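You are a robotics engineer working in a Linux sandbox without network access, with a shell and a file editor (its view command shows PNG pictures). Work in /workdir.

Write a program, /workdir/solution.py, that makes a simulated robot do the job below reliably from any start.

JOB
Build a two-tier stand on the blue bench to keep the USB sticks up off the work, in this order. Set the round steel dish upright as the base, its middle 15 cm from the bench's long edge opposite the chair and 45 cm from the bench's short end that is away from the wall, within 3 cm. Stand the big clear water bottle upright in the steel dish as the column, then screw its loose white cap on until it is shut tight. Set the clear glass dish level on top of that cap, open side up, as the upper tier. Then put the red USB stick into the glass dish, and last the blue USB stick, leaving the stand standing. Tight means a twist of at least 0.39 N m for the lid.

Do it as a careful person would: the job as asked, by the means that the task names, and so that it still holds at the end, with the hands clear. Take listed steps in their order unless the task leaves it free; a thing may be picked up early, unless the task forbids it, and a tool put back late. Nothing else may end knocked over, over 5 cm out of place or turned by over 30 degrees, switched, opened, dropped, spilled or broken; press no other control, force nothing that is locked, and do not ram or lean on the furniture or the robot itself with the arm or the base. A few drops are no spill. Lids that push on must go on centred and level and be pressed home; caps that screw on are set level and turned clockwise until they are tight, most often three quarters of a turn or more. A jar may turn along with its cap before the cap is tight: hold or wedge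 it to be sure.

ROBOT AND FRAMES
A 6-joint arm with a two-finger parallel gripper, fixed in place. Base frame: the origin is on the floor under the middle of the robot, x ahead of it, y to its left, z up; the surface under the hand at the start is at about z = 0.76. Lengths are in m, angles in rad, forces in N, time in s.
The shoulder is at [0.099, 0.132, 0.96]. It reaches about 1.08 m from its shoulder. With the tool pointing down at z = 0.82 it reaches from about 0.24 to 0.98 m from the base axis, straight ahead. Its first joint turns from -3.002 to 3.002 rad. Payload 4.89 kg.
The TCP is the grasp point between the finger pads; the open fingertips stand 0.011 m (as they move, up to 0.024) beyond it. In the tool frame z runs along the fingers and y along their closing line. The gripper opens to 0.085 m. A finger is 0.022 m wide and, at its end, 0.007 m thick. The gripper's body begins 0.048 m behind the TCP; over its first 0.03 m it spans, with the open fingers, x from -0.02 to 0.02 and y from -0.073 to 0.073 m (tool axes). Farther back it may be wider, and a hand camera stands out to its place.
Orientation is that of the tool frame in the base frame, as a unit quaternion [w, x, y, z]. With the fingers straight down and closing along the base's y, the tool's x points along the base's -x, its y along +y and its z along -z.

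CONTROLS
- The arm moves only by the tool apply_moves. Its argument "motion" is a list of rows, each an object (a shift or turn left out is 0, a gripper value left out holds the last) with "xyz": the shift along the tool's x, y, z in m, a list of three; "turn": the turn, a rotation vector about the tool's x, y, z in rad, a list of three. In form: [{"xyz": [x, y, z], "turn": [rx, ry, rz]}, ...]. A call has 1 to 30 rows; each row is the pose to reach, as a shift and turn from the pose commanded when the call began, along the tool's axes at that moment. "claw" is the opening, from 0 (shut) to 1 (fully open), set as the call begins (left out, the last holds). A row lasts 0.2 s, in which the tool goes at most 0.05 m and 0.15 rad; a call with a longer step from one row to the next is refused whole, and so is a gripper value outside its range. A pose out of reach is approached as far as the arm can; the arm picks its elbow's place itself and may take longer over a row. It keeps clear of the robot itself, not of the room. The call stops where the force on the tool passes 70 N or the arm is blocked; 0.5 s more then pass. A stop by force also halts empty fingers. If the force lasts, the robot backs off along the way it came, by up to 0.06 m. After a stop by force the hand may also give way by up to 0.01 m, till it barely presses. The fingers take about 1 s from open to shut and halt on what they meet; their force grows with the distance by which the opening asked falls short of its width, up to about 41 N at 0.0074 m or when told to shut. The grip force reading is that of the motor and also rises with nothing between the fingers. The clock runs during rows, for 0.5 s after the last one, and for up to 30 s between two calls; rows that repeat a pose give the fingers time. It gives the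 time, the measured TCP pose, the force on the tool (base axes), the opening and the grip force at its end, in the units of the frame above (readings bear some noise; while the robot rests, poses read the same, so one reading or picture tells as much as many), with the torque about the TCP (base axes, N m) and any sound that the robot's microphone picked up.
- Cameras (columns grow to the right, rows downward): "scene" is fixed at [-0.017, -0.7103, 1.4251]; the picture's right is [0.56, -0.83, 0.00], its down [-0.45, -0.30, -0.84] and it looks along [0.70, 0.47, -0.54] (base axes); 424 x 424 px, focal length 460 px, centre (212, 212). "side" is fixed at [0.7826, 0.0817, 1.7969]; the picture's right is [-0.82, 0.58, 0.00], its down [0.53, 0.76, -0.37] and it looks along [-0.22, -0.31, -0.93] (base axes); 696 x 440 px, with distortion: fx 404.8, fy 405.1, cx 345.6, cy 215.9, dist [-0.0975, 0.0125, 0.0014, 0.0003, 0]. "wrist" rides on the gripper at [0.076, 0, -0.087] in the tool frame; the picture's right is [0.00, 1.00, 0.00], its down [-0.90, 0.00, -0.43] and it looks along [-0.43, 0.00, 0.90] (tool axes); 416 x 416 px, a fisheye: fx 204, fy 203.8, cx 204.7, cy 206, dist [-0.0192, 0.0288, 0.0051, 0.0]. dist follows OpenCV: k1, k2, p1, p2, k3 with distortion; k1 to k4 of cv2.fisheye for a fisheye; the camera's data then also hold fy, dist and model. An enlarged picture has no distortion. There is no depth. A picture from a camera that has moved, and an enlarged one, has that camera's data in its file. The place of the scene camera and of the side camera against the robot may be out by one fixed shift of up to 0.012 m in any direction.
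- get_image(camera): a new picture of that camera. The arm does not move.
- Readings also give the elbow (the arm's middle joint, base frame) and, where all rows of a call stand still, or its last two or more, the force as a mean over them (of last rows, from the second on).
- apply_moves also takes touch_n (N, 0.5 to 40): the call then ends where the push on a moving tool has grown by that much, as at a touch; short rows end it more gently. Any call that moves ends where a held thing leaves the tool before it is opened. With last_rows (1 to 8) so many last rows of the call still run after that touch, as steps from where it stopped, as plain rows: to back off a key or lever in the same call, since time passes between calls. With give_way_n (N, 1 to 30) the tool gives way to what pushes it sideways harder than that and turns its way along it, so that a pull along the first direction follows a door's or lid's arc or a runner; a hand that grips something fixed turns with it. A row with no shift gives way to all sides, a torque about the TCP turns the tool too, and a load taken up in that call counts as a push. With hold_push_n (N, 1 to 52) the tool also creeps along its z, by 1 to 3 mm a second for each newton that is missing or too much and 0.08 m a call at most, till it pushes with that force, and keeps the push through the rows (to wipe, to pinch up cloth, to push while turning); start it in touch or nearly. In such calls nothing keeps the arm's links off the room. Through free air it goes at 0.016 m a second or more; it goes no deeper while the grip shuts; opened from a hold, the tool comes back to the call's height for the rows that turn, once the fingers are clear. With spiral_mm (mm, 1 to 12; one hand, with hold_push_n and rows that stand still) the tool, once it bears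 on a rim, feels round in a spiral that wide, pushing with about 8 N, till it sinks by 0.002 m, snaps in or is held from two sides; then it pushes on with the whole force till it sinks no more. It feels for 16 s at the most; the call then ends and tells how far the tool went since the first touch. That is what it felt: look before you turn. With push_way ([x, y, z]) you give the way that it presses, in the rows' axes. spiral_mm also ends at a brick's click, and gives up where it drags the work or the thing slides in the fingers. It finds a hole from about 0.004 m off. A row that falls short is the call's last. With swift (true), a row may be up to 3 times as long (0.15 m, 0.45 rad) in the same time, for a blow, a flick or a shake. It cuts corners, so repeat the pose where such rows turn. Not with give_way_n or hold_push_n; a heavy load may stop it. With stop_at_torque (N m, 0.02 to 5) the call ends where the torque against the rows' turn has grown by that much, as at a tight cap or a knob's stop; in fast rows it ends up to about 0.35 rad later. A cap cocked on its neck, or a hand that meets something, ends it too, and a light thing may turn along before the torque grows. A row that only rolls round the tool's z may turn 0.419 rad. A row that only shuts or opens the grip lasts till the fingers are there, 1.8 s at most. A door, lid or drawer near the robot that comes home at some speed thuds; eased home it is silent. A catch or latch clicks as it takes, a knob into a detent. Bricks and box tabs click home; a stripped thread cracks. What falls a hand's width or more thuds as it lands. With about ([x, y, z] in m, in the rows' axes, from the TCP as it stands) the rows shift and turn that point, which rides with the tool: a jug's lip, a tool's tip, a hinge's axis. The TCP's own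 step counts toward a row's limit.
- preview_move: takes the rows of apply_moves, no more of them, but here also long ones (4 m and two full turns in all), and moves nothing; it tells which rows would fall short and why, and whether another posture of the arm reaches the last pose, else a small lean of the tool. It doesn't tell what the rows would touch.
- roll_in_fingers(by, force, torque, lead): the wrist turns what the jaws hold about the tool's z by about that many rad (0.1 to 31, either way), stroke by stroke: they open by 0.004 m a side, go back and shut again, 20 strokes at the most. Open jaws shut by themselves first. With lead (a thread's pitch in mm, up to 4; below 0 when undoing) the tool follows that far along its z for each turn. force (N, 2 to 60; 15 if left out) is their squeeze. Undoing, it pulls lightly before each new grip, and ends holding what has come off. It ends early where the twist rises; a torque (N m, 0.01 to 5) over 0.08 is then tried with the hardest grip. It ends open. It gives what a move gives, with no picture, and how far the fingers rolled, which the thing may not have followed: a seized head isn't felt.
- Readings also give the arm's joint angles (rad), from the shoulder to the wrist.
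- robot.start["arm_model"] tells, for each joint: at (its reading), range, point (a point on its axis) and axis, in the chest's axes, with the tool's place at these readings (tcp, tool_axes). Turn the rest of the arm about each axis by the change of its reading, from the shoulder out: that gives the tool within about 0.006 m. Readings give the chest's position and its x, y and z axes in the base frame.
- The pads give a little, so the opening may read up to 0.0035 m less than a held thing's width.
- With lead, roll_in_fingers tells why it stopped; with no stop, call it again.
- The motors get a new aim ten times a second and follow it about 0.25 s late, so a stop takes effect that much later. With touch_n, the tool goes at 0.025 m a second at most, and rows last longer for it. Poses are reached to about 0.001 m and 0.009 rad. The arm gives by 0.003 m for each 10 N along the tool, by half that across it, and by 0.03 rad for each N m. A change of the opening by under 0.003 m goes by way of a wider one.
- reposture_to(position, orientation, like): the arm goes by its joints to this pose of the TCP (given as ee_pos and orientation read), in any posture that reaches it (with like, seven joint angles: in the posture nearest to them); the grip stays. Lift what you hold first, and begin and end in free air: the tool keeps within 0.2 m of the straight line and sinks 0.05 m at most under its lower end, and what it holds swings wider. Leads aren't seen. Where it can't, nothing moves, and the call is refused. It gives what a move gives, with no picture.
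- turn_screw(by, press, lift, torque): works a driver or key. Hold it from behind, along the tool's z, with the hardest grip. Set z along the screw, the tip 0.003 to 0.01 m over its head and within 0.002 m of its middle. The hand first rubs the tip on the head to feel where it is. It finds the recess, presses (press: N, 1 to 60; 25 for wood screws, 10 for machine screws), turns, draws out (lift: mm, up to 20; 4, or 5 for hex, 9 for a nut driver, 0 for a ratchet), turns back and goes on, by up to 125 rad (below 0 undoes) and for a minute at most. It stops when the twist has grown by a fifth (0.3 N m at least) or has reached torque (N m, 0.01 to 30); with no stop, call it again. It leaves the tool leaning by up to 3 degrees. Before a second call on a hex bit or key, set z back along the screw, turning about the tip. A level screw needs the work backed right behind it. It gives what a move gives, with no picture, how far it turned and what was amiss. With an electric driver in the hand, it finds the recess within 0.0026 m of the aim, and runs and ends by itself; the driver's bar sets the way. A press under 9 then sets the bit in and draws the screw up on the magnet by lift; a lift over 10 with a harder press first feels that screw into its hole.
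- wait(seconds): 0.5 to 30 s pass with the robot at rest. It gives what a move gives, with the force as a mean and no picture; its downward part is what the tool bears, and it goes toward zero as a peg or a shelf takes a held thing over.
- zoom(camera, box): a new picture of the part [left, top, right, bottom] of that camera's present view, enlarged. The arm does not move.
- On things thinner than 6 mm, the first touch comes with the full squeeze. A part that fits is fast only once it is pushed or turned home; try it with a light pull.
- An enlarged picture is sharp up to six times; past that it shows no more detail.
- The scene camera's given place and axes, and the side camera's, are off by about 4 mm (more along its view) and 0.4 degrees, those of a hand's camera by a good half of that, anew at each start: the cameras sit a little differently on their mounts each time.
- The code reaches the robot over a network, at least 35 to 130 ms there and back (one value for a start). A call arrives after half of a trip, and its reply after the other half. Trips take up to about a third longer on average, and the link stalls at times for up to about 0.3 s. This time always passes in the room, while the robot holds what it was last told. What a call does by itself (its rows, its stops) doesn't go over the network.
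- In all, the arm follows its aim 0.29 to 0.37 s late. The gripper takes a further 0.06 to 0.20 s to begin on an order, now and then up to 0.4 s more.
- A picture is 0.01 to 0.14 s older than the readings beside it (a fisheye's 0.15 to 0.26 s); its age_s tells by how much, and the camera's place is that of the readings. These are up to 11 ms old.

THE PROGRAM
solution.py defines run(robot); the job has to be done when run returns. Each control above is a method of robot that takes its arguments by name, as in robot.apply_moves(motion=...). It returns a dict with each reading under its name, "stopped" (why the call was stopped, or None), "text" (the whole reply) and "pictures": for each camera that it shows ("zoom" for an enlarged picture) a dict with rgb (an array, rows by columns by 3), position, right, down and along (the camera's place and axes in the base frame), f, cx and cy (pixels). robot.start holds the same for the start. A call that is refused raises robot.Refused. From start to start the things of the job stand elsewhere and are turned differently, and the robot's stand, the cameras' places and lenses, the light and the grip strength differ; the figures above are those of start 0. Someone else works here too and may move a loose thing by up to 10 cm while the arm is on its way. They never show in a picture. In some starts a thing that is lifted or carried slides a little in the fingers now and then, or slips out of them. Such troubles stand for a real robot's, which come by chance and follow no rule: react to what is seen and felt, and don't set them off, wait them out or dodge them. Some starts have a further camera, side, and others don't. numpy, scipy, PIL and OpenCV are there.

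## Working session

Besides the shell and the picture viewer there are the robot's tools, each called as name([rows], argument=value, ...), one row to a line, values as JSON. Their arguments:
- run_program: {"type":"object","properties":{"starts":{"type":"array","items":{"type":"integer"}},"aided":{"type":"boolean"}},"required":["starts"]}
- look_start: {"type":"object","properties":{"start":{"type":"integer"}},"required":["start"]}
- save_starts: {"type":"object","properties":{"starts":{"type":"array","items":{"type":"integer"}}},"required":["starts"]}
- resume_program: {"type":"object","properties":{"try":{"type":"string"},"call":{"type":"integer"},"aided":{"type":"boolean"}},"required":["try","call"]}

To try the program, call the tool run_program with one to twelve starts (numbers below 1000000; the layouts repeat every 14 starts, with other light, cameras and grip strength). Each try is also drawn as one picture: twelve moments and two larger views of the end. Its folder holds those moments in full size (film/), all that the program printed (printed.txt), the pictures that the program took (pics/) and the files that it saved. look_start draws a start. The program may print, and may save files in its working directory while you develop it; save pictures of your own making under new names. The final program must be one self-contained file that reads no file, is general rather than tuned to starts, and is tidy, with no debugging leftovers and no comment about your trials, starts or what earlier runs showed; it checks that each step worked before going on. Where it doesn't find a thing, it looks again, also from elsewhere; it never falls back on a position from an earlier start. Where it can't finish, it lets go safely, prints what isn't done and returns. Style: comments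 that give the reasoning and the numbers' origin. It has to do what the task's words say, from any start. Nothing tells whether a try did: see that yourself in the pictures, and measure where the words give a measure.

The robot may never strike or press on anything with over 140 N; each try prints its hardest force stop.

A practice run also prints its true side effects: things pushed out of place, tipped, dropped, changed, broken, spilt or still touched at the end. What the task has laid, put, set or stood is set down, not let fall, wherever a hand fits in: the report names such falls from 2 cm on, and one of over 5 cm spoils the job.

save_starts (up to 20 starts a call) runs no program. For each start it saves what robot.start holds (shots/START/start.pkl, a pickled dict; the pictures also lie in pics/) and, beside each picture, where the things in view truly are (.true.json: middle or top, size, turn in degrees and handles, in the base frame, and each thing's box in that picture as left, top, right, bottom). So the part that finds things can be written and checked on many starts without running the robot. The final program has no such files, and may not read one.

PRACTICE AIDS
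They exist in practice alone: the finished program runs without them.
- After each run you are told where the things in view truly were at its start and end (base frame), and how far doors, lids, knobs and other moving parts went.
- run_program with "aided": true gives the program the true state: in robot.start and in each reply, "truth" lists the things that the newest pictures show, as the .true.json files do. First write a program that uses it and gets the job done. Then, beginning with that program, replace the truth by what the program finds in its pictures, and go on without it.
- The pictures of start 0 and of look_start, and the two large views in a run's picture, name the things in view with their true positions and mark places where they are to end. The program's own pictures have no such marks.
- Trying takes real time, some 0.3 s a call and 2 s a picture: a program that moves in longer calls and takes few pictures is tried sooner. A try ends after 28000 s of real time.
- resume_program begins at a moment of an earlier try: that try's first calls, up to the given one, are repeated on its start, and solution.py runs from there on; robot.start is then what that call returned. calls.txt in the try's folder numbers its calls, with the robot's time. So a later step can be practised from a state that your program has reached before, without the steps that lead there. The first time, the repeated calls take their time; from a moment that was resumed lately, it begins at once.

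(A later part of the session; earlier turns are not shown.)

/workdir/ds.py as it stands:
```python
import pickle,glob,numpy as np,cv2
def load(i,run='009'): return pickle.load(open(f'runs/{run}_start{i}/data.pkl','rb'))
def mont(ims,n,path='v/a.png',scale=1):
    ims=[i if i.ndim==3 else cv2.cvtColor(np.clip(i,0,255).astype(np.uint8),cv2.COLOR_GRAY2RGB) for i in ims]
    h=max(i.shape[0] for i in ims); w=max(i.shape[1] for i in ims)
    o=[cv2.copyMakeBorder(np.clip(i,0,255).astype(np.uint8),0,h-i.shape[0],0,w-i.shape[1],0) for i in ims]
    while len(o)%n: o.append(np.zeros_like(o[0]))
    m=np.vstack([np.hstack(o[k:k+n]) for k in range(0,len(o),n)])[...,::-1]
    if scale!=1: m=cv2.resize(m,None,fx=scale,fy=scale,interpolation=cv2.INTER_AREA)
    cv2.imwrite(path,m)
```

run_program(starts=[0,4], aided=true)

```text
start 0: the program ran to its end; ended at 585 s after 310 calls; force stops 0; side effects: none; picture: runs/027_start0/film.png
truly, at the start (base frame, m): steel parts dish middle [0.713, -0.139, 0.768], turned -83.0 degrees; bare bench strip top [0.69, -0.6, 0.76], turned 90.0 degrees; distilled water bottle middle [0.764, 0.024, 0.854], turned -66.0 degrees; glass dish middle [0.616, -0.594, 0.775], turned -82.0 degrees; lid middle [0.67, 0.17, 0.768], turned 90.0 degrees; usb stick middle [0.682, 0.089, 0.764], turned -91.0 degrees; usb stick middle [0.79, -0.262, 0.764], turned 78.0 degrees
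truly, at the end (base frame, m): steel parts dish middle [0.709, -0.095, 0.768], turned -85.0 degrees; bare bench strip top [0.69, -0.6, 0.76], turned 90.0 degrees; distilled water bottle middle [0.709, -0.097, 0.858], turned -46.0 degrees; glass dish middle [0.709, -0.098, 0.97], turned -98.0 degrees; lid middle [0.709, -0.097, 0.947], turned -118.0 degrees; usb stick middle [0.71, -0.097, 0.964], turned -13.0 degrees; usb stick middle [0.709, -0.098, 0.973], turned -90.0 degrees; lid middle [0.87, -0.335, 0.878], turned 100.0 degrees; solder reel middle [0.88, -0.02, 0.772], turned 90.0 degrees; battery tester middle [0.925, -0.15, 0.767], turned 90.0 degrees; alcohol bottle middle [0.87, -0.335, 0.821], turned 100.0 degrees; battery test button middle [0.959, -0.119, 0.775], slid to -0.0 (shut 0.0, open 0.002); soldering station plug middle [0.875, 0.11, 0.794], turned 90.0 degrees; soldering station cord middle [0.958, 0.109, 0.781]; soldering iron rest middle [1.055, -0.035, 0.784], turned 90.0 degrees; soldering iron middle [1.055, -0.035, 0.796], turned 90.0 degrees
truly, parts that move: soldering station dial turns from 0 (shut) to 240 (open) degrees: 0 at the start, 0 to 0 on the way, 0 at the end; battery test button slides from 0 (shut) to 2 (open) mm: -0 at the start, -0 to -0 on the way, -0 at the end; straight tweezers leg turns from 0 (shut) to 2 (open) degrees: -0 at the start, -0 to -0 on the way, -0 at the end
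[101] [('glass dish', [0.616, -0.594, 0.775], 0), ('usb stick', [0.682, 0.089, 0.764], 0), ('usb stick', [0.767, -0.266, 0.764], 180)]
[121] [('glass dish', [0.616, -0.594, 0.775], 0), ('usb stick', [0.724, 0.242, 0.769], 90), ('usb stick', [0.767, -0.266, 0.764], 180)]
[310] 0

start 4: the program ran to its end; ended at 1809 s after 921 calls; force stops 0; side effects: none; picture: runs/027_start4/film.png
truly, at the start (base frame, m): steel parts dish middle [0.742, -0.086, 0.768], turned 48.0 degrees; bare bench strip top [0.79, -0.6, 0.76], turned 90.0 degrees; distilled water bottle middle [0.693, 0.098, 0.854], turned -71.0 degrees; glass dish middle [0.823, -0.626, 0.775], turned -104.0 degrees; lid middle [0.77, 0.17, 0.768], turned 90.0 degrees; usb stick middle [0.691, 0.246, 0.764], turned 82.0 degrees; usb stick middle [0.829, -0.342, 0.764], turned -8.0 degrees
truly, at the end (base frame, m): steel parts dish middle [0.805, -0.097, 0.768], turned 46.0 degrees; bare bench strip top [0.79, -0.6, 0.76], turned 90.0 degrees; distilled water bottle middle [0.808, -0.095, 0.858], turned -40.0 degrees; glass dish middle [0.809, -0.095, 0.97], turned -85.0 degrees; lid middle [0.808, -0.095, 0.947], turned -144.0 degrees; usb stick middle [0.809, -0.095, 0.964], turned 165.0 degrees; usb stick middle [0.805, -0.328, 0.769], turned 0.0 degrees; charging pad plug middle [0.975, 0.25, 0.794], turned 90.0 degrees; soldering station plug middle [0.975, 0.11, 0.794], turned 90.0 degrees; charging pad cord middle [1.084, 0.252, 0.774]; soldering station cord middle [1.058, 0.109, 0.781]; solder reel middle [0.98, -0.02, 0.772], turned 90.0 degrees; soldering station dial middle [1.203, 0.125, 0.841], turned to 0.0 degrees (shut 0.0, open 240.0); soldering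 station middle [1.175, 0.105, 0.795], turned 90.0 degrees; soldering station power switch middle [1.203, 0.072, 0.835], turned to -12.0 degrees (shut -12.0, open 12.0)
truly, parts that move: battery test button slides from 0 (shut) to 2 (open) mm: -0 at the start, -0 to -0 on the way, -0 at the end; soldering station dial turns from 0 (shut) to 240 (open) degrees: 0 at the start, 0 to 0 on the way, 0 at the end; soldering station power switch turns from -12 (shut) to 12 (open) degrees: -12 at the start, -12 to -12 on the way, -12 at the end; straight tweezers leg turns from 0 (shut) to 2 (open) degrees: -0 at the start, -0 to -0 on the way, -0 at the end
[125] X the blue USB stick is no longer where it was
[135] X the blue USB stick is no longer where it was
[155] [('glass dish', [0.823, -0.626, 0.775], 0), ('usb stick', [0.691, 0.246, 0.764], 0), ('usb stick', [0.805, -0.328, 0.769], 90)]
[176] [('glass dish', [0.823, -0.626, 0.775], 0), ('usb stick', [0.716, 0.278, 0.769], 90), ('usb stick', [0.805, -0.328, 0.769], 90)]
[411] put the blue stick in: the blue USB stick is nowhere to be seen
[478] put the blue stick in: the blue USB stick is nowhere to be seen
[552] put the blue stick in: the blue USB stick is nowhere to be seen
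[626] put the blue stick in: the blue USB stick is nowhere to be seen
[703] put the blue stick in: the blue USB stick is nowhere to be seen
[774] put the blue stick in: the blue USB stick is nowhere to be seen
[847] put the blue stick in: the blue USB stick is nowhere to be seen
[921] put the blue stick in: the blue USB stick is nowhere to be seen
[921] 1
```

```bash
cd /workdir && grep "blue" runs/027_start4/notes.txt | cut -c1-150 | awk -F'[][]' '$2<360' | awk -F'[][]' '!s[$2]++' | head -24; python lg.py 027_start4 pics 70 118 125 141 347 350
```

```text
[66] search blue USB stick 0.4594 [0.8286,-0.3431,0.7606] 6.1907 tick0.46 tick0.20 tick0.20 edge0.45 edge0.22 edge0.20
[69] search blue USB stick 0.4447 [0.6904,0.2458,0.7606] 1.4258 tick0.44 tick0.28 tick0.26 edge0.30 edge0.24 edge0.24
[72] search blue USB stick on its edge 0.4243 [0.9289,0.2239,0.7606] 4.7186 tick0.40 tick0.38 tick0.38 edge0.42 edge0.42 edge0.36
[105] search blue USB stick 0.6552 [0.8293,-0.3434,0.7606] 6.1679 tick0.66 tick0.25 tick0.23 edge0.53 edge0.39 edge0.26
[118] search blue USB stick 0.5605 [0.8302,-0.3436,0.7606] 6.1763 tick0.56 tick0.26 tick0.24 edge0.47 edge0.31 edge0.21
[121] search blue USB stick 0.6254 [0.8298,-0.3436,0.7606] 6.1774 tick0.63 tick0.25 tick0.23 edge0.53 edge0.36 edge0.21
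[125] measure blue USB stick 0.5102 [0.8293,-0.3405,0.7606] 6.1178
[129] search blue USB stick 0.6608 [0.8289,-0.3432,0.7606] 6.1711 tick0.66 tick0.25 tick0.24 edge0.54 edge0.38 edge0.25
[132] search blue USB stick 0.6512 [0.8286,-0.3431,0.7606] 6.1697 tick0.65 tick0.25 tick0.23 edge0.53 edge0.39 edge0.25
[135] measure blue USB stick 0.5017 [0.8292,-0.3403,0.7606] 6.121
[139] search blue USB stick 0.6601 [0.8291,-0.3432,0.7606] 6.1695 tick0.66 tick0.24 tick0.23 edge0.53 edge0.38 edge0.25
[142] search blue USB stick 0.6403 [0.8292,-0.3433,0.7606] 6.1752 tick0.64 tick0.24 tick0.23 edge0.52 edge0.37 edge0.21
[145] measure blue USB stick 0.54 [0.8292,-0.3406,0.7606] 6.1195
[148] shut blue USB stick 0.0581
[344] STEP put the blue stick in
[347] search blue USB stick on its edge 0.3624 [0.8062,-0.3309,0.7606] 0.1226 tick0.21 tick0.16 tick0.14 edge0.36 edge0.21 edge0.20
[350] search blue USB stick on its edge 0.3766 [0.8059,-0.3268,0.7606] -0.0524 tick0.22 tick0.21 tick0.15 edge0.38 edge0.32 edge0.19
[355] search blue USB stick 0.4295 [0.9963,0.3063,0.7606] 0.0008 tick0.43 tick0.43 tick0.41 edge0.42 edge0.43 edge0.42
[359] search blue USB stick on its edge 0.2639 [0.7829,0.3522,0.7606] 0.0094 tick0.24 tick0.23 tick0.24 edge0.26 edge0.26 edge0.23
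```

View /workdir/v/a.png

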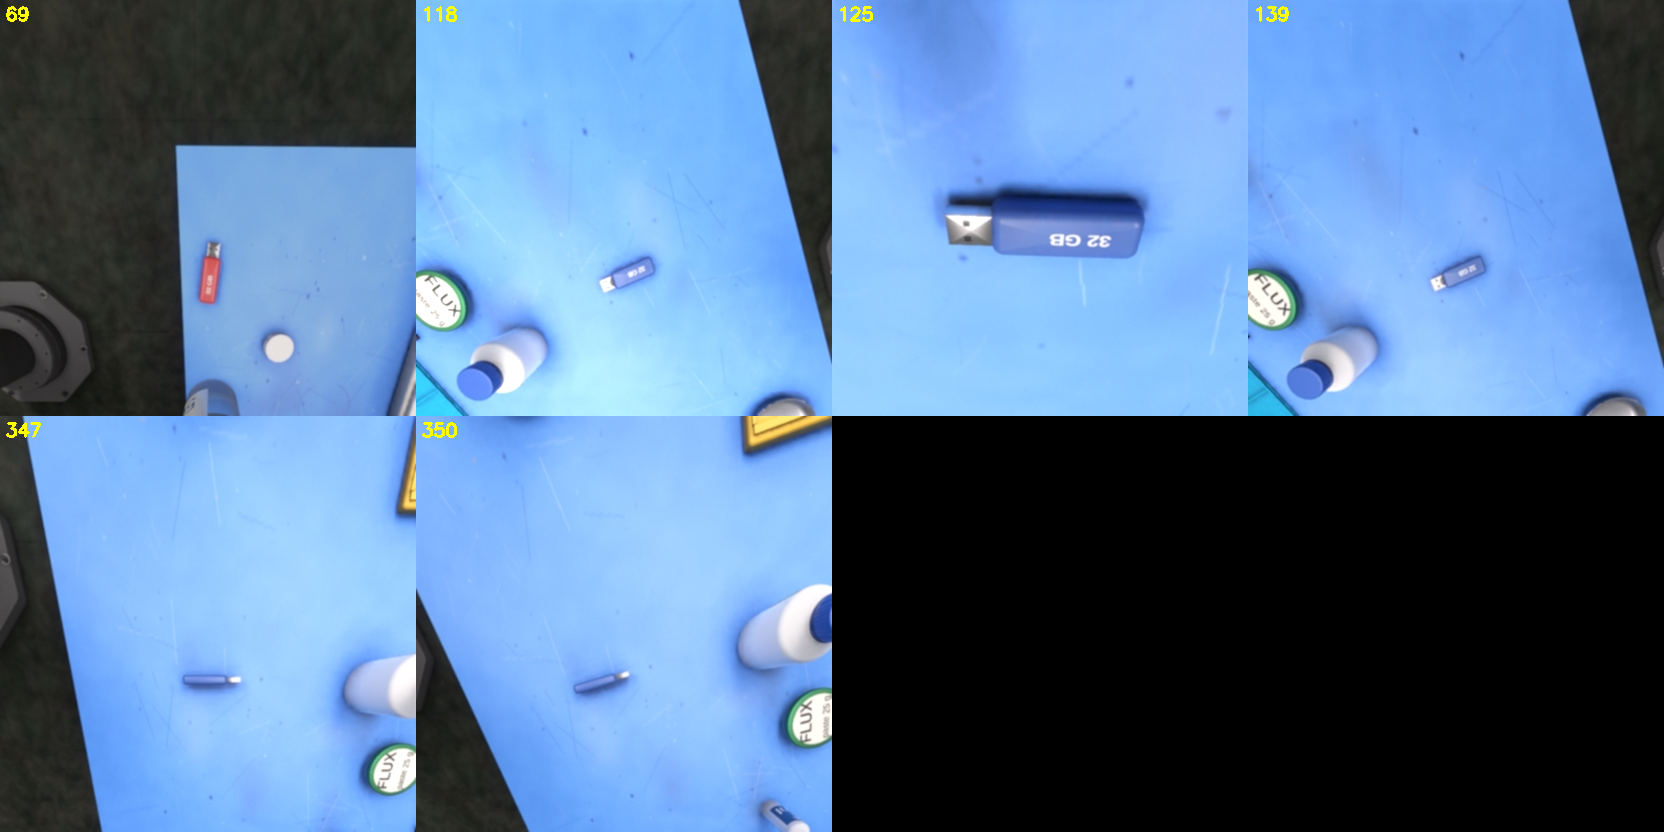

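```bash
cd /workdir && ls && wc -l parts/*.py && cat parts/10_head.py parts/20_vision.py
```

```text
aid.py
base.py
cal009.pkl
dev.py
ds.py
ed.py
ev.py
evf.sh
exp_drop.py
exp_edge.py
exp_flip.py
exp_flip2.py
exp_lib.py
exp_palm.py
h1.py
h2.py
h3.py
lg.py
mk.sh
mkx.sh
mont.py
p1.py
p2.py
p3.py
p4.py
parts
parts_v1
parts_v2
pics
replay.py
runs
shapes_try.py
shots
solution.py
st22.pkl
st7.pkl
start0
summ.py
t1.py
t10.py
t2.py
t3.py
t4.py
t5.py
t6.py
t7.py
t8.py
t9.py
v
   30 parts/10_head.py
  175 parts/20_vision.py
  172 parts/30_arm.py
  256 parts/40_things.py
  188 parts/50_plan.py
  551 parts/60_job.py
 1372 total
"""Build a two-tier stand on the blue bench: steel dish, capped bottle, glass dish, two USB sticks.

Everything is found with the hand camera. A sweep along the bench gives its corner, the things of
the job and a map of the clutter; each thing is then measured again close up just before it is
taken, in the fingers just before it is set down, and once more where it stands.
Lengths are in m, angles in rad, forces in N.
"""
from dataclasses import dataclass, replace

import cv2
import numpy as np
from scipy.ndimage import distance_transform_edt, map_coordinates
from scipy.optimize import least_squares
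from scipy.spatial.transform import Rotation

UP = np.array([0.0, 0.0, 1.0])
TOOL_DOWN = np.diag([-1.0, 1.0, -1.0])      # fingers down, closing along the base's y


def rot(vector):
    return Rotation.from_rotvec(vector).as_matrix()


def heading(angle):
    return np.array([np.cos(angle), np.sin(angle), 0.0])


def ramp(x, zero, one):
    return np.clip((x - zero) / (one - zero), 0.0, 1.0)


# ------------------------------------------------------------------------------------ pictures

def project(pic, points):
    """Pixel (column, row) of base-frame points, in a fisheye picture or an enlarged one."""
    d = np.asarray(points) - pic["position"]
    x, y, z = d @ pic["right"], d @ pic["down"], d @ pic["along"]
    if pic.get("model") == "fisheye":
        r = np.hypot(x, y) + 1e-12
        t = np.arctan2(r, z)
        scale = t * (1 + sum(k * t ** (2 * i + 2) for i, k in enumerate(pic["dist"]))) / r
    else:
        scale = 1 / np.maximum(z, 1e-6)
    return np.stack([pic["cx"] + pic["f"] * x * scale,
                     pic["cy"] + pic.get("fy", pic["f"]) * y * scale], -1)


def relative_colours(pic):
    """Log of each pixel's colour over the bench's, which takes out exposure and colour cast."""
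    if "relative" not in pic:
        rgb = pic["rgb"].astype(np.float32) + 4
        r, g, b = np.moveaxis(rgb, -1, 0)
        blue = (b > 1.55 * r) & (b > 1.2 * g) & (b > 110)
        bench = np.median(rgb[blue], 0) if blue.mean() > 0.01 else np.float32([95, 145, 225])
        pic["relative"] = np.log(rgb / bench)
    return pic["relative"]


def sample(pic, points):
    """Relative colours at a 2-D array of points, and which of them the picture shows."""
    px = project(pic, points).astype(np.float32) - 0.5      # pixel centres lie at halves
    rows, cols = pic["rgb"].shape[:2]
    seen = (px.min(-1) > 1) & (px[..., 0] < cols - 2) & (px[..., 1] < pic.get("free_rows", rows - 2))
    if pic.get("model") == "fisheye":                       # black beyond the lens's circle
        seen &= np.hypot(px[..., 0] - pic["cx"], px[..., 1] - pic["cy"]) < 1.03 * pic["f"]
    colours = cv2.remap(relative_colours(pic), px[..., 0], px[..., 1], cv2.INTER_LINEAR,
                        borderMode=cv2.BORDER_REPLICATE)
    return colours, seen


def colour_classes(colours):
    """Memberships from 0 to 1. Measured tint (red over blue, against the bench's): bench and its
    shadows 0, glass 0.15, blue stick 0.3, white and steel 0.85, red stick 1.7."""
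    r, light, b = np.moveaxis(colours, -1, 0)
    tint = r - b
    grey = ramp(tint, 0.4, 0.6) * ramp(tint, 1.35, 1.15) * ramp(light, -1.3, -1.0)
    return {"bench": ramp(tint, 0.6, 0.45) * ramp(light, -0.75, -0.55),
            "hazy": ramp(tint, 0.03, 0.12) * ramp(tint, 0.95, 0.75) * ramp(light, -0.5, -0.3),
            "navy": ramp(tint, 0.1, 0.2) * ramp(tint, 0.65, 0.5) * ramp(light, -0.02, -0.12)
                    * ramp(light, -0.95, -0.75),
            "dark": ramp(light, -0.75, -1.0),
            "grey": grey,
            "white": grey * ramp(light, -0.05, 0.15),
            "red": ramp(tint, 0.95, 1.25) * ramp(r - light, 0.65, 0.85)}


def edge_field(colours):
    """Edge direction as a doubled angle (either contrast counts), scaled by the edges nearby so
    that the faint rim of glass weighs as much as a white cap's."""
    smooth = cv2.GaussianBlur(colours, (0, 0), 0.9)
    gradient = (cv2.Sobel(smooth, -1, 0, 1) + 1j * cv2.Sobel(smooth, -1, 1, 0)) / 8
    energy = (np.abs(gradient) ** 2).sum(-1)
    floor = 0.007 ** 2                                      # some three times the grain's slope
    field = (gradient ** 2).sum(-1) / (0.5 * energy + cv2.GaussianBlur(energy, (0, 0), 2.0) + floor)
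    return {"edge_cos": field.real, "edge_sin": field.imag}


# A shape is a list of terms (cue, height over the thing's foot, points, normals, weight): what a
# picture should show at those points when it is flattened onto the plane at that height.

def circle(radius, z, weight, half_arc=np.pi):
    a = np.linspace(-half_arc, half_arc, 360, endpoint=False)
    return "edge", z, radius * np.exp(1j * a), a, weight


def band(cue, inner, outer, z, weight):
    grid = np.add.outer(*np.outer([1, 1j], np.linspace(-outer, outer, 241))).ravel()
    return cue, z, grid[(abs(grid) >= inner) & (abs(grid) <= outer)], None, weight


def patch(cue, x0, x1, half_width, z, weight, skip=0.0):
    grid = np.add.outer(np.linspace(x0, x1, 161), 1j * np.linspace(-half_width, half_width, 81)).ravel()
    return cue, z, grid[abs(grid.imag) >= skip], None, weight


def sides(x0, x1, half_width, z, weight):
    x = np.linspace(x0, x1, 120)
    return "edge", z, np.r_[x + 1j * half_width, x - 1j * half_width], np.full(240, np.pi / 2), weight


def end(x, half_width, z, weight):
    return "edge", z, x + 1j * np.linspace(-half_width, half_width, 60), np.zeros(60), weight


def flat_stick(cue):
    """A 45 x 18 mm coloured body and a 13 x 12 mm steel plug, which points along +x."""
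    z = 0.006
    return [patch(cue, -0.028, 0.015, 0.008, z, 0.45), patch("grey", 0.017, 0.028, 0.005, z, 0.2),
            patch(cue, -0.028, 0.028, 0.016, z, -0.45, skip=0.011),
            patch(cue, -0.036, -0.031, 0.008, z, -0.1), patch("grey", 0.031, 0.036, 0.005, z, -0.05),
            sides(-0.025, 0.013, 0.009, z, 0.2), end(-0.029, 0.006, z, 0.075), end(0.029, 0.005, z, 0.075)]


def stick_on_edge(cue):
    """On its edge the body is 9 mm wide, with bare bench where a flat one would go on."""
    z = 0.012
    return [patch(cue, -0.028, 0.015, 0.004, z, 0.45), patch("grey", 0.017, 0.028, 0.0015, z, 0.2),
            patch(cue, -0.026, 0.013, 0.009, z, -0.55, skip=0.0065), patch("grey", 0.017, 0.028, 0.007, z, -0.2, skip=0.0045),
            patch(cue, -0.036, -0.031, 0.004, z, -0.1), sides(-0.025, 0.013, 0.005, z, 0.35)]


def kernel(points, weights, res, reach):
    """The weighted points spread bilinearly over a square grid."""
    size = 2 * reach + 1
    x, y = points.real / res + reach, points.imag / res + reach
    i, j = x.astype(int), y.astype(int)
    out = sum(np.bincount((i + di) * size + j + dj, weights * wi * wj, size * size)
              for di, wi in ((0, 1 - (x - i)), (1, x - i)) for dj, wj in ((0, 1 - (y - j)), (1, y - j)))
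    return out.reshape(size, size).astype(np.float32)


def plane_grid(origin, axes, counts, res):
    u, v = (np.arange(-n, n + 1) * res for n in counts)
    return origin + u[:, None, None] * axes[:, 0] + v[None, :, None] * axes[:, 1]


def plane_cues(pics, grid):
    """Each cue on a grid of points, as a mean over the pictures that show the point."""
    total, count = {}, 0
    for pic in pics:
        colours, seen = sample(pic, grid)
        count = count + seen
        for cue, value in {**colour_classes(colours), **edge_field(colours)}.items():
            total[cue] = total.get(cue, 0) + value * seen
    return {cue: (value / np.maximum(count, 1)).astype(np.float32) for cue, value in total.items()}


def summit(values):
    """Offset of a parabola's top from the middle of three values."""
    bend = values[0] - 2 * values[1] + values[2]
    return float(np.clip(0.5 * (values[0] - values[2]) / bend, -1, 1)) if bend < 0 else 0.0


def match(pics, shape, origin, half, res, angles=(0.0,), axes=np.eye(3), count=1):
    """The best places for a shape's foot within `half` of origin, on the plane of the first two
    axes, as a list of (score, point, angle). A perfect match scores about 1."""
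    reach = int(max(abs(term[2]).max() for term in shape) / res) + 2
    counts = (np.broadcast_to(half, 2) / res).astype(int) + 1
    grid = plane_grid(origin, axes, counts + reach, res)
    cues = {z: plane_cues(pics, grid + z * axes[:, 2]) for z in {term[1] for term in shape}}
    scores = []
    for angle in angles:
        kernels = {}
        for cue, z, points, normals, weight in shape:
            parts = {cue: 1.0} if normals is None else {"edge_cos": np.cos(2 * (normals + angle)),
                                                        "edge_sin": np.sin(2 * (normals + angle))}
            for part, w in parts.items():
                k = kernel(points * np.exp(1j * angle), w * weight / len(points), res, reach)
                kernels[z, part] = kernels.get((z, part), 0) + k
        scores.append(sum(cv2.filter2D(cues[z][part], -1, k) for (z, part), k in kernels.items()))
    scores = np.array(scores)
    best = np.full(grid.shape[:2], -np.inf)
    best[reach:-reach, reach:-reach] = scores.max(0)[reach:-reach, reach:-reach]
    found = []
    for _ in range(count):
        i, j = np.unravel_index(best.argmax(), best.shape)
        a = scores[:, i, j].argmax()
        shift = summit(scores[a, i - 1:i + 2, j]) * axes[:, 0] + summit(scores[a, i, j - 1:j + 2]) * axes[:, 1]
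        angle = angles[a]
        if 0 < a < len(angles) - 1:
            angle += summit(scores[a - 1:a + 2, i, j]) * (angles[1] - angles[0])
        found.append((float(best[i, j]), grid[i, j] + res * shift, angle))
        best[np.linalg.norm(grid - grid[i, j], axis=-1) < 0.03] = -np.inf
    return found
```

```bash
cd /workdir && cat parts/30_arm.py parts/40_things.py
```

```text
# ------------------------------------------------------------------------------------- the arm

FULL_OPEN = 0.085
PALM = 0.048                                # behind the TCP
CAMERA = np.array([0.076, 0.0, -0.087])     # the hand camera in the tool frame
# From the arm's model: first axis in the chest frame, TCP to wrist, the wrist's two offsets, and
# upper arm plus forearm (0.817) less a margin from the stretched-out elbow.
SHOULDER, HAND_LENGTH, WRIST_SIDE, WRIST_BACK, STRETCH = np.array([0.06, 0, 0]), 0.242, 0.134, 0.1, 0.802
ROLL_LIMIT = 2.8                            # of the last joint's 3.05 either way


class Setback(Exception):
    """A step did not go as planned; it is tried again from a fresh look."""


def fingertip(opening):
    """How far the tips stand beyond the TCP: they swing on 57 mm links, from 0.024 to 0.011."""
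    return 0.024 - 0.057 + np.sqrt(0.057 ** 2 - (opening / 2 - 0.0065) ** 2)


def attitude(yaw, lean):
    return rot([lean[0], lean[1], 0.0]) @ rot(yaw * UP) @ TOOL_DOWN


def hand_spheres(opening):
    """The gripper, camera and flange as rows of (x, y, z, radius) in the tool frame."""
    tip, pad = fingertip(opening), opening / 2
    knuckle = 0.046 + 0.01 * opening / FULL_OPEN
    finger = [(x, pad + 0.004, tip - d, 0.005) for x in (-0.007, 0.007) for d in (0.005, 0.014)]
    finger += [(0, pad + 0.009, tip - 0.024, 0.012), (0, pad + 0.012, tip - 0.042, 0.016),
               (0, (pad + 0.014 + knuckle) / 2, -0.042, 0.018), (0, knuckle, -0.064, 0.018),
               (0, 0.038, -0.085, 0.022)]
    body = [(0, 0, z, 0.043) for z in (-0.09, -0.12, -0.15, -0.18, -0.21)]
    camera = [(*CAMERA, 0.031), (0.05, 0, -0.11, 0.025)]
    return np.array(finger + [(x, -y, z, r) for x, y, z, r in finger] + body + camera)


class Arm:
    """Moves to base-frame poses and takes calibrated pictures."""

    def __init__(self, robot):
        self.robot = robot
        self.read(robot.start)
        self.aim = self.p, self.R
        self.shoulder = np.array(robot.start["chest position"]) + SHOULDER
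        self.opening = self.width
        self.held_width = None              # set while the fingers hold something
        self.camera_error = np.zeros(6)     # shift and turn in the camera's own axes
        self.lens = robot.get_image(camera="wrist")["pictures"]["wrist"]
        self.mount = (self.R.T @ (self.lens["position"] - self.p),
                      self.R.T @ np.column_stack([self.lens[k] for k in ("right", "down", "along")]))

    def read(self, reply):
        w, x, y, z = reply["orientation"]
        self.p, self.R = np.array(reply["ee_pos"]), Rotation.from_quat([x, y, z, w]).as_matrix()
        self.width, self.force, self.torque = reply["width"], np.array(reply["force"]), np.array(reply["ft_torque"])
        return reply["stopped"]

    def wrist(self, p, R):
        """For poses (N x 3, N x 3 x 3): first joint, last joint, the reach left to spare, and
        points along the wrist housings and the forearm's end."""
        centre = p - HAND_LENGTH * R[:, :, 2]
        d = centre - self.shoulder
        radius = np.maximum(np.hypot(d[:, 0], d[:, 1]), 2 * WRIST_SIDE)
        first = np.arctan2(d[:, 1], d[:, 0]) - np.arcsin(WRIST_SIDE / radius)
        side = np.column_stack([-np.sin(first), np.cos(first), 0 * first])
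        outward = np.cross(R[:, :, 2], side)
        outward /= np.linalg.norm(outward, axis=1)[:, None]
        last = np.arctan2((outward * R[:, :, 1]).sum(1), -(outward * R[:, :, 0]).sum(1))
        inner = centre - WRIST_BACK * outward
        forearm = inner - WRIST_SIDE * side
        spare = STRETCH - np.linalg.norm(forearm - self.shoulder, axis=1)
        points = [centre + 0.02 * outward, centre - 0.03 * outward, centre - 0.065 * outward]
        points += [inner + s * side for s in (0.02, -0.02, -0.06, -0.1, -0.14)]
        return first, last, spare, np.stack(points, 1)

    def roll(self):
        return self.wrist(self.p[None], self.R[None])[1][0]

    def angles(self, p, R):
        """Yaw and lean of a pose, with the yaw unwound to where the last joint can follow."""
        axis = np.cross(-UP, R[:, 2])
        lean = axis * np.arcsin(np.linalg.norm(axis)) / (np.linalg.norm(axis) + 1e-12)
        flat = rot(lean).T @ R @ TOOL_DOWN
        yaw = np.arctan2(flat[1, 0], flat[0, 0])
        first, last = (a[0] for a in self.wrist(p[None], R[None])[:2])
        return np.array([yaw + 2 * np.pi * np.round((first - last - yaw) / (2 * np.pi)), *lean[:2]])

    def between(self, start, goal, shares):
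        a, b = self.angles(*start), self.angles(*goal)
        yaw, *lean = (a + np.outer(shares, b - a)).T
        return (start[0] + np.outer(shares, goal[0] - start[0]),
                rot(np.column_stack([*lean, 0 * yaw])) @ rot(np.outer(yaw, UP)) @ TOOL_DOWN)

    def rows(self, motion, **options):
        """One call. Returns whether it was stopped; a thing lost on the way is a setback."""
        stopped = self.read(self.robot.apply_moves(motion=motion, **options))
        # Rows count from the commanded pose, which the arm rounds to about 1 mm and half a degree.
        # So it is tracked here, and only drawn a little toward each reading.
        p, R = self.aim
        p, R = p + R @ motion[-1].get("xyz", np.zeros(3)), R @ rot(motion[-1].get("turn", np.zeros(3)))
        off = Rotation.from_matrix(self.R @ R.T).as_rotvec()
        trust = 1.0 if np.linalg.norm(self.p - p) > 0.0015 or np.linalg.norm(off) > 0.015 else 0.3
        self.aim = p + trust * (self.p - p), rot(trust * off) @ R
        lost = "left the tool" in (stopped or "")
        if self.held_width and (lost or self.width < self.held_width - 0.003):
            self.held_width = None
            raise Setback("it slipped out of the fingers")
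        return bool(stopped) and not lost

    def move(self, p, R=None, speed=0.2, touch=None):
        """Go straight to a pose, easing in and out. Returns whether a touch ended the move."""
        goal = np.asarray(p, float), self.aim[1] if R is None else R
        options = {} if touch is None else {"touch_n": touch}
        whole = 0               # calls that went all the way; a second one makes up for a bad miss
        for _ in range(12):
            here, axes = self.aim
            distance = np.linalg.norm(goal[0] - here)
            turn = np.linalg.norm(self.angles(*goal) - self.angles(here, axes))
            if whole == 2 or whole and distance < 0.0025 and turn < 0.015:
                break
            steps = max(distance / (0.2 * speed), turn / 0.13, 1e-6)    # a row lasts 0.2 s
            share = min(1.0, 24 / steps)
            whole += share == 1
            count = int(np.ceil(steps * share - 1e-9))
            pace = np.ones(count) if touch or count < 2 else np.r_[0.25, 0.6, np.ones(count - 1), 0.8, 0.4, 0.1]
            points, turns = self.between(self.aim, goal, share * np.cumsum(pace) / pace.sum())
            motion = [{"xyz": (axes.T @ (q - here)).tolist(), "turn": Rotation.from_matrix(axes.T @ Q).as_rotvec().tolist()}
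                      for q, Q in zip(points, turns)]
            if self.rows(motion, **options):
                if touch is None:
                    raise Setback("the arm met something on its way")
                return True
        if np.linalg.norm(goal[0] - self.p) > 0.01:
            raise Setback("the arm fell short of a pose")
        return False

    def set_opening(self, opening):
        if opening > self.opening:
            self.held_width = None
        if abs(opening - self.opening) > 1e-3:
            self.opening = opening
            self.rows([{}], claw=min(1.0, opening / FULL_OPEN))

    def placed(self, pic, error=None):
        """The picture with the camera's pose worked out from the tool's. The pose that comes with a
        picture is a mm or two off in the base frame, which no calibration of the mount takes out."""
        error = self.camera_error if error is None else error
        (p, R), (offset, axes) = pic["tool"], self.mount
        right, down, along = (R @ axes @ rot(error[3:])).T
        return dict(pic, position=p + R @ (offset + axes @ error[:3]), right=right, down=down, along=along)

    def settle(self):
        """A fisheye picture is up to 0.26 s older than its pose, so the hand must have been still."""
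        self.rows([{}])

    def wide_picture(self):
        self.settle()
        pic = self.robot.get_image(camera="wrist")["pictures"]["wrist"]
        return self.placed(dict(pic, tool=(self.p, self.R), free_rows=226))     # below that, the fingers

    def close_picture(self, point, radius):
        """An enlarged picture of the ball of that radius round a point."""
        self.settle()
        lens = self.placed(dict(self.lens, tool=(self.p, self.R)))
        size = lens["rgb"].shape[0]
        half = lens["f"] * np.arctan(radius / np.linalg.norm(point - lens["position"]))
        half = int(np.clip(half, size / 12, size / 3))      # sharp up to six times
        u, v = np.clip(project(lens, point), half, size - half).astype(int).tolist()
        pic = self.robot.zoom(camera="wrist", box=[u - half, v - half, u + half, v + half])["pictures"]["zoom"]
        return self.placed(dict(pic, tool=lens["tool"]))

# ---------------------------------------------------------------------------------- the things

STEEL, BOTTLE, CAP, GLASS, RED, BLUE = ("steel dish", "water bottle", "white cap", "glass dish",
                                        "red USB stick", "blue USB stick")
UPTURNED, ROLLED = "upturned cap", "cap on its side"
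ON_EDGE = {RED: "red USB stick on its edge", BLUE: "blue USB stick on its edge"}
LIES = [(CAP, UPTURNED, ROLLED), *ON_EDGE.items()]      # the ways in which a fallen thing may come to rest
# Heights over each thing's own foot, measured from calibrated close-ups and by touch.
STEEL_FLOOR, GLASS_FLOOR, GLASS_RIM = 0.004, 0.004, 0.0305
COLLAR, MOUTH, SHUT_TOP = 0.1722, 0.188, 0.1915     # the bottle's white ring, its mouth, its shut cap
CAP_HEIGHT, STICK_HALF, STICK_HEIGHT = 0.016, 0.029, 0.009


@dataclass
class Grip:
    """The tool's pose in a thing's own frame."""
    p: np.ndarray
    R: np.ndarray
    width: float                # what the fingers read on it
    opening: float              # on the way in and out
    cost: float
    final: bool                 # fit for the thing's place in the stand, not just to move it aside

    def pose(self, foot, turn):
        """The tool's pose when the thing has this foot and rotation."""
        return foot + turn @ self.p, turn @ self.R


def grip(point, lowest, width, opening, turn=0.0, pitch=0.0, final=True):
    """Pads round `point`, leaning about their closing line, no corner of a tip under `lowest`."""
    R = rot(turn * UP) @ TOOL_DOWN @ rot([0, pitch, 0])
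    bite = (point[2] - lowest - 0.011 * abs(np.sin(pitch))) / np.cos(pitch)
    return Grip(np.array(point) - (fingertip(width) - bite) * R[:, 2], R, width, opening,
                abs(pitch) + (0 if final else 2), final)


def rim_pinch(side, pitch):
    """The steel dish is as wide as the open gripper, so its wall is pinched. The wall slopes
    outward, and the fingers lean with it so that the dish stays level."""
    R = TOOL_DOWN @ rot([side * 0.38, 0, 0]) @ rot([0, pitch, 0])
    tips = np.array([0, side * 0.0368, 0.0088 + 0.011 * abs(np.sin(pitch))])
    return Grip(tips - fingertip(0.004) * R[:, 2], R, 0.005, 0.02, abs(pitch), True)


def quarter_turn(width, before, after):
    """The Grips at both ends of a quarter turn of a round thing, whose middle is that high before
    and after. The hand leans by 55 degrees and ends at -35, where the camera is still 24 mm over
    the bench. The pads' corners, 12.6 mm apart in height by then, stay 2 mm over it."""
    R, quarter = TOOL_DOWN @ rot([0, 0.96, 0]), rot([0, -np.pi / 2, 0])
    corner = np.array([max(0, 0.0146 - after), 0, max(0.002 - before, -0.014)])     # from the middle
    p = corner + 0.011 * R[:, 0] - fingertip(width) * R[:, 2]
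    return [Grip(turn @ p + middle * UP, turn @ R, width, width + 0.008, 0, False)
            for turn, middle in ((np.eye(3), before), (quarter, after))]


RIGHTING = {UPTURNED: [quarter_turn(0.032, 0.008, 0.016), quarter_turn(0.032, 0.016, 0.008)],
            ROLLED: [quarter_turn(0.032, 0.016, 0.008)],
            GLASS: [quarter_turn(0.069, 0.015, 0.035), quarter_turn(0.069, 0.035, 0.015)]}
PITCHES = np.radians([0, 8, -8, 16, -16, 24, -24, 32, -32])
# A leaning pad reaches a flat stick with its low corner only, so that corner is brought to the middle.
STICK_GRIPS = [grip(0.0045 * UP - 0.015 * np.sin(pitch) * heading(turn + flip), 0.0015, width, opening, turn + flip,
                    pitch, final=not turn and abs(pitch) < 0.3)
               for turn, width, opening in ((0, 0.018, 0.036), (np.pi / 2, 0.058, 0.078))
               for flip in (0, np.pi) for pitch in PITCHES]
STICK_SOLIDS = [(x, 0.011, 0.0, STICK_HEIGHT) for x in (-0.02, -0.007, 0.007, 0.02)]
# A stick on its edge is best taken end to end with a leaning hand, which can then roll it flat.
EDGE_GRIPS = [replace(grip((0, 0, 0.009), 0.002, 0.058, 0.078, turn, 0.56, final=False), cost=0)
              for turn in (np.pi / 2, -np.pi / 2)]
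EDGE_GRIPS += [grip((0, 0, 0.009), 0.003, 0.009, 0.03, turn, pitch, final=False) for turn in (0, np.pi) for pitch in PITCHES]
EDGE_SOLIDS = [(x, r, 0.0, 0.018) for x, r, _, _ in STICK_SOLIDS]


@dataclass
class Kind:
    shape: list
    accept: float               # least score of a close-up; true ones score about 0.2 more
    solids: list                # upright cylinders: (place along its x, radius, bottom, top)
    grips: list
    round: bool = True
    in_stand: list = None       # other shapes, for where the bench is not the background
    in_hand: list = None

    @property
    def radius(self):
        return max(abs(x) + r for x, r, _, _ in self.solids)

    @property
    def height(self):
        return max(top for _, _, _, top in self.solids)


GLASS_RIMS = [circle(0.035, GLASS_RIM, 0.35), circle(0.0318, GLASS_RIM, 0.3), circle(0.0338, 0.0045, 0.175),
              circle(0.0308, 0.0045, 0.175)]
KINDS = {
    BOTTLE: Kind([circle(0.016, COLLAR, 0.25), circle(0.0132, COLLAR, 0.25),
                  band("white", 0.0136, 0.0156, COLLAR, 0.5), band("white", 0, 0.011, COLLAR, -0.3),
                  band("white", 0.018, 0.023, COLLAR, -0.2)], 0.5,
                 [(0, 0.033, 0, 0.142), (0, 0.025, 0.142, 0.16), (0, 0.017, 0.16, MOUTH)],
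                 [grip((0, 0, 0.179), 0.167, 0.027, 0.055, pitch=a) for a in PITCHES[:7]]),
    STEEL: Kind([circle(0.0416, 0.0163, 0.5), band("grey", 0, 0.039, 0.0163, 0.5),
                 band("grey", 0.044, 0.05, 0.0163, -0.4)], 0.62,
                [(0, 0.042, 0, 0.017)], [rim_pinch(s, a) for s in (1, -1) for a in PITCHES[:3]]),
    CAP: Kind([circle(0.016, CAP_HEIGHT, 0.4), band("white", 0, 0.015, CAP_HEIGHT, 0.6),
               band("white", 0.018, 0.023, CAP_HEIGHT, -0.6)], 0.74,
              [(0, 0.016, 0, CAP_HEIGHT)],
              [grip((0, 0, 0.009), 0.003, 0.032, 0.05, pitch=a, final=not a) for a in PITCHES],
              in_hand=[circle(0.016, CAP_HEIGHT, 1.0, half_arc=1.9)]),     # its far edge is the sharp one
    UPTURNED: Kind([circle(0.016, CAP_HEIGHT, 0.25), circle(0.0138, CAP_HEIGHT, 0.35),
                    band("grey", 0, 0.015, CAP_HEIGHT, 0.4), band("white", 0.018, 0.023, CAP_HEIGHT, -0.5)], 0.68,
                   [(0, 0.016, 0, CAP_HEIGHT)],
                   [grip((0, 0, 0.009), 0.003, 0.032, 0.05, pitch=a, final=False) for a in PITCHES]),
    ROLLED: Kind([patch("grey", -0.007, 0.007, 0.014, 0.022, 0.7), sides(-0.006, 0.006, 0.016, 0.016, 0.3),
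                  patch("grey", -0.01, 0.01, 0.023, 0.016, -0.4, skip=0.018),
                  patch("grey", 0.012, 0.018, 0.012, 0.02, -0.3), patch("grey", -0.018, -0.012, 0.012, 0.02, -0.3)],
                 0.66, [(0, 0.018, 0, 0.032)],
                 [grip((0, 0, 0.016), 0.005, 0.032, 0.05, turn, a, final=False) for turn in (0, np.pi) for a in PITCHES],
                 round=False),
    GLASS: Kind([circle(0.035, GLASS_RIM, 0.3), circle(0.0318, GLASS_RIM, 0.25), circle(0.0338, 0.0045, 0.15),
                 circle(0.0308, 0.0045, 0.15), band("hazy", 0, 0.031, GLASS_RIM, 0.25),
                 band("hazy", 0.04, 0.048, 0.0045, -0.1), band("grey", 0.033, 0.041, GLASS_RIM, -0.4)], 0.48,
                [(0, 0.035, 0, GLASS_RIM)], [grip((0, 0, 0.018), 0.005, 0.069, FULL_OPEN, pitch=a) for a in PITCHES],
                in_stand=GLASS_RIMS, in_hand=GLASS_RIMS),
    RED: Kind(flat_stick("red"), 0.58, STICK_SOLIDS, STICK_GRIPS, round=False),
    BLUE: Kind(flat_stick("navy"), 0.52, STICK_SOLIDS, STICK_GRIPS, round=False),
    ON_EDGE[RED]: Kind(stick_on_edge("red"), 0.58, EDGE_SOLIDS, EDGE_GRIPS, round=False),
    ON_EDGE[BLUE]: Kind(stick_on_edge("navy"), 0.52, EDGE_SOLIDS, EDGE_GRIPS, round=False),
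}


@dataclass
class Place:
    foot: np.ndarray
    angle: float = 0.0


def spot(pics, name, near, half, res, count=1, shape=None):
    """The best matches of a thing whose foot is at near's height, whichever way it is turned."""
    angles = (0.0,) if KINDS[name].round else np.arange(36) * np.pi / 18
    found = match(pics, shape or KINDS[name].shape, near, half, res, angles, count=count)
    return [(score, Place(foot, angle)) for score, foot, angle in found]


def refine(pic, name, place, shape=None):
    """A match's score and place again, as finely as the picture allows."""
    angles = (0.0,) if KINDS[name].round else place.angle + 0.03 * np.arange(-4, 5)
    res = np.clip(np.linalg.norm(place.foot - pic["position"]) / pic["f"], 0.0003, 0.001)
    score, foot, angle = match([pic], shape or KINDS[name].shape, place.foot, 0.003, res, angles)[0]
    return score, Place(foot, angle)


def prism_distance(across, along):
    """Signed distance to an upright prism, from those to its outline and to its ends."""
    return np.hypot(np.maximum(across, 0), np.maximum(along, 0)) + np.minimum(np.maximum(across, along), 0)


def cylinder_distance(points, centre, radius, bottom, top):
    d = points - centre
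    return prism_distance(np.hypot(d[..., 0], d[..., 1]) - radius, np.maximum(bottom - d[..., 2], d[..., 2] - top))


def thing_distance(points, name, place):
    return np.min([cylinder_distance(points, place.foot + x * heading(place.angle), r, bottom, top)
                   for x, r, bottom, top in KINDS[name].solids], 0)


def thing_spheres(name):
    """Points on a thing's outside, as spheres of no radius in its own frame."""
    return np.array([(x + r * np.cos(a), r * np.sin(a), z, 0.0) for x, r, bottom, top in KINDS[name].solids
                     for z in np.linspace(bottom, top, 2 + int((top - bottom) / 0.03))
                     for a in np.arange(12) * np.pi / 6])


# ----------------------------------------------------------------------------------- the bench

@dataclass
class Bench:
    """Axes: x inward from the long edge on the robot's side, y along it, z up. The chair stands
    at the far edge. The corner is that of the free short end, beyond which there is open floor."""
    corner: np.ndarray
    axes: np.ndarray
    sense: float                # +1 where the bench lies toward +y of the corner

    def point(self, inward, along):
        return self.corner + inward * self.axes[:, 0] + self.sense * along * self.axes[:, 1]

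    def coordinates(self, points):
        return (points - self.corner) @ self.axes * [1, self.sense, 1]


def find_bench(pics, height):
    """Fit the lines where the blue top meets the dark floor. The flag says if an end was seen."""
    res = 0.003
    grid = plane_grid(np.array([0.7, 0.0, height]), np.eye(3), (170, 300), res)
    cues = plane_cues(pics, grid)
    top, floor = (cv2.GaussianBlur(cues[k], (0, 0), 2.0) for k in ("bench", "dark"))
    slope = np.stack(np.gradient(top - floor), -1)
    border = (top > 0.2) & (floor > 0.2) & (np.linalg.norm(slope, axis=-1) > 0.12)
    points, normals = grid[border][:, :2], slope[border] / np.linalg.norm(slope[border], axis=-1)[:, None]

    def line(normal, usable):
        """The points on the best-supported line that faces this way."""
        facing = usable & (normals @ normal > 0.95)
        offsets = points @ normal
        counts, edges = np.histogram(offsets[facing], np.arange(-1.5, 1.5, 0.004))
        middle = edges[np.convolve(counts, [1, 2, 1], "same").argmax()] + 0.002
        return facing & (abs(offsets - middle) < 0.008)

    everywhere = np.ones(len(points), bool)
    edge = max((line(heading(a)[:2], everywhere) for a in np.radians(np.arange(-45, 46))), key=np.sum)
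    if edge.sum() < 100:
        raise Setback("the bench's edge is not in view")
    middle = points[edge].mean(0)
    inward = np.linalg.svd(points[edge] - middle, full_matrices=False)[2][1]
    inward *= np.sign(inward @ middle)
    axes = rot(np.arctan2(inward[1], inward[0]) * UP)
    along, near = axes[:2, 1], (points - middle) @ inward < 0.25
    sense, short = max(((s, line(s * along, near)) for s in (1, -1)), key=lambda e: e[1].sum())
    seen = short.sum() > 50
    corner = middle + along * ((points[short] - middle) @ along).mean() if seen else middle
    return Bench(np.r_[corner, height], axes, sense), seen


class Clutter:
    """Where other things stand on the bench: the places that the sweep's pictures don't show bare."""
    RES, DEPTH = 0.003, 0.4     # beyond that depth the sweep sees nothing, so all counts as taken

    def __init__(self, pics, bench, length, things):
        self.bench = bench
        cells = np.indices((int(self.DEPTH / self.RES), int(length / self.RES)))
        grid = bench.point(*(cells[..., None] + 0.5) * self.RES)
        covered, views = 0, 0
        for pic in pics:
            colours, seen = sample(pic, grid)
            eye = pic["position"]
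            seen &= (cells.min(0) > 4) & (np.linalg.norm(grid - eye, axis=-1) < 0.65)
            for name, place in things:                      # the job's own things hide part of the view
                for h in np.linspace(0, KINDS[name].height, 2 + int(KINDS[name].height / 0.015)):
                    seen &= thing_distance(grid + (eye - grid) * h / (eye - bench.corner)[2], name, place) > 0.012
            # The bench's own colour changes with the sheen, so it is taken from close by.
            bare = colour_classes(colours)["bench"] * seen * (abs(colours[..., 0] - colours[..., 2]) < 0.4)
            local = cv2.GaussianBlur(colours * bare[..., None], (0, 0), 10)
            local /= cv2.GaussianBlur(bare, (0, 0), 10)[..., None] + 1e-3
            other = (abs(colours - local).max(-1) > 0.18) & seen    # stains and shadows stay under 0.18
            covered += cv2.morphologyEx(other.astype(np.uint8), cv2.MORPH_CLOSE, np.ones((5, 5), np.uint8)) * seen
            views += seen
        taken = cv2.morphologyEx((covered > 0.6 * views).astype(np.uint8), cv2.MORPH_OPEN, np.ones((3, 3), np.uint8))
        taken[-1] = 1
        self.field = (distance_transform_edt(1 - taken) - distance_transform_edt(taken)) * self.RES

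    def distance(self, points, height=np.inf):
        """How far points are from the clutter, if all of it is that high."""
        where = self.bench.coordinates(points)
        across = map_coordinates(self.field, np.moveaxis(where[..., :2] / self.RES - 0.5, -1, 0), order=1,
                                 mode="nearest")
        return prism_distance(across, where[..., 2] - height)
```

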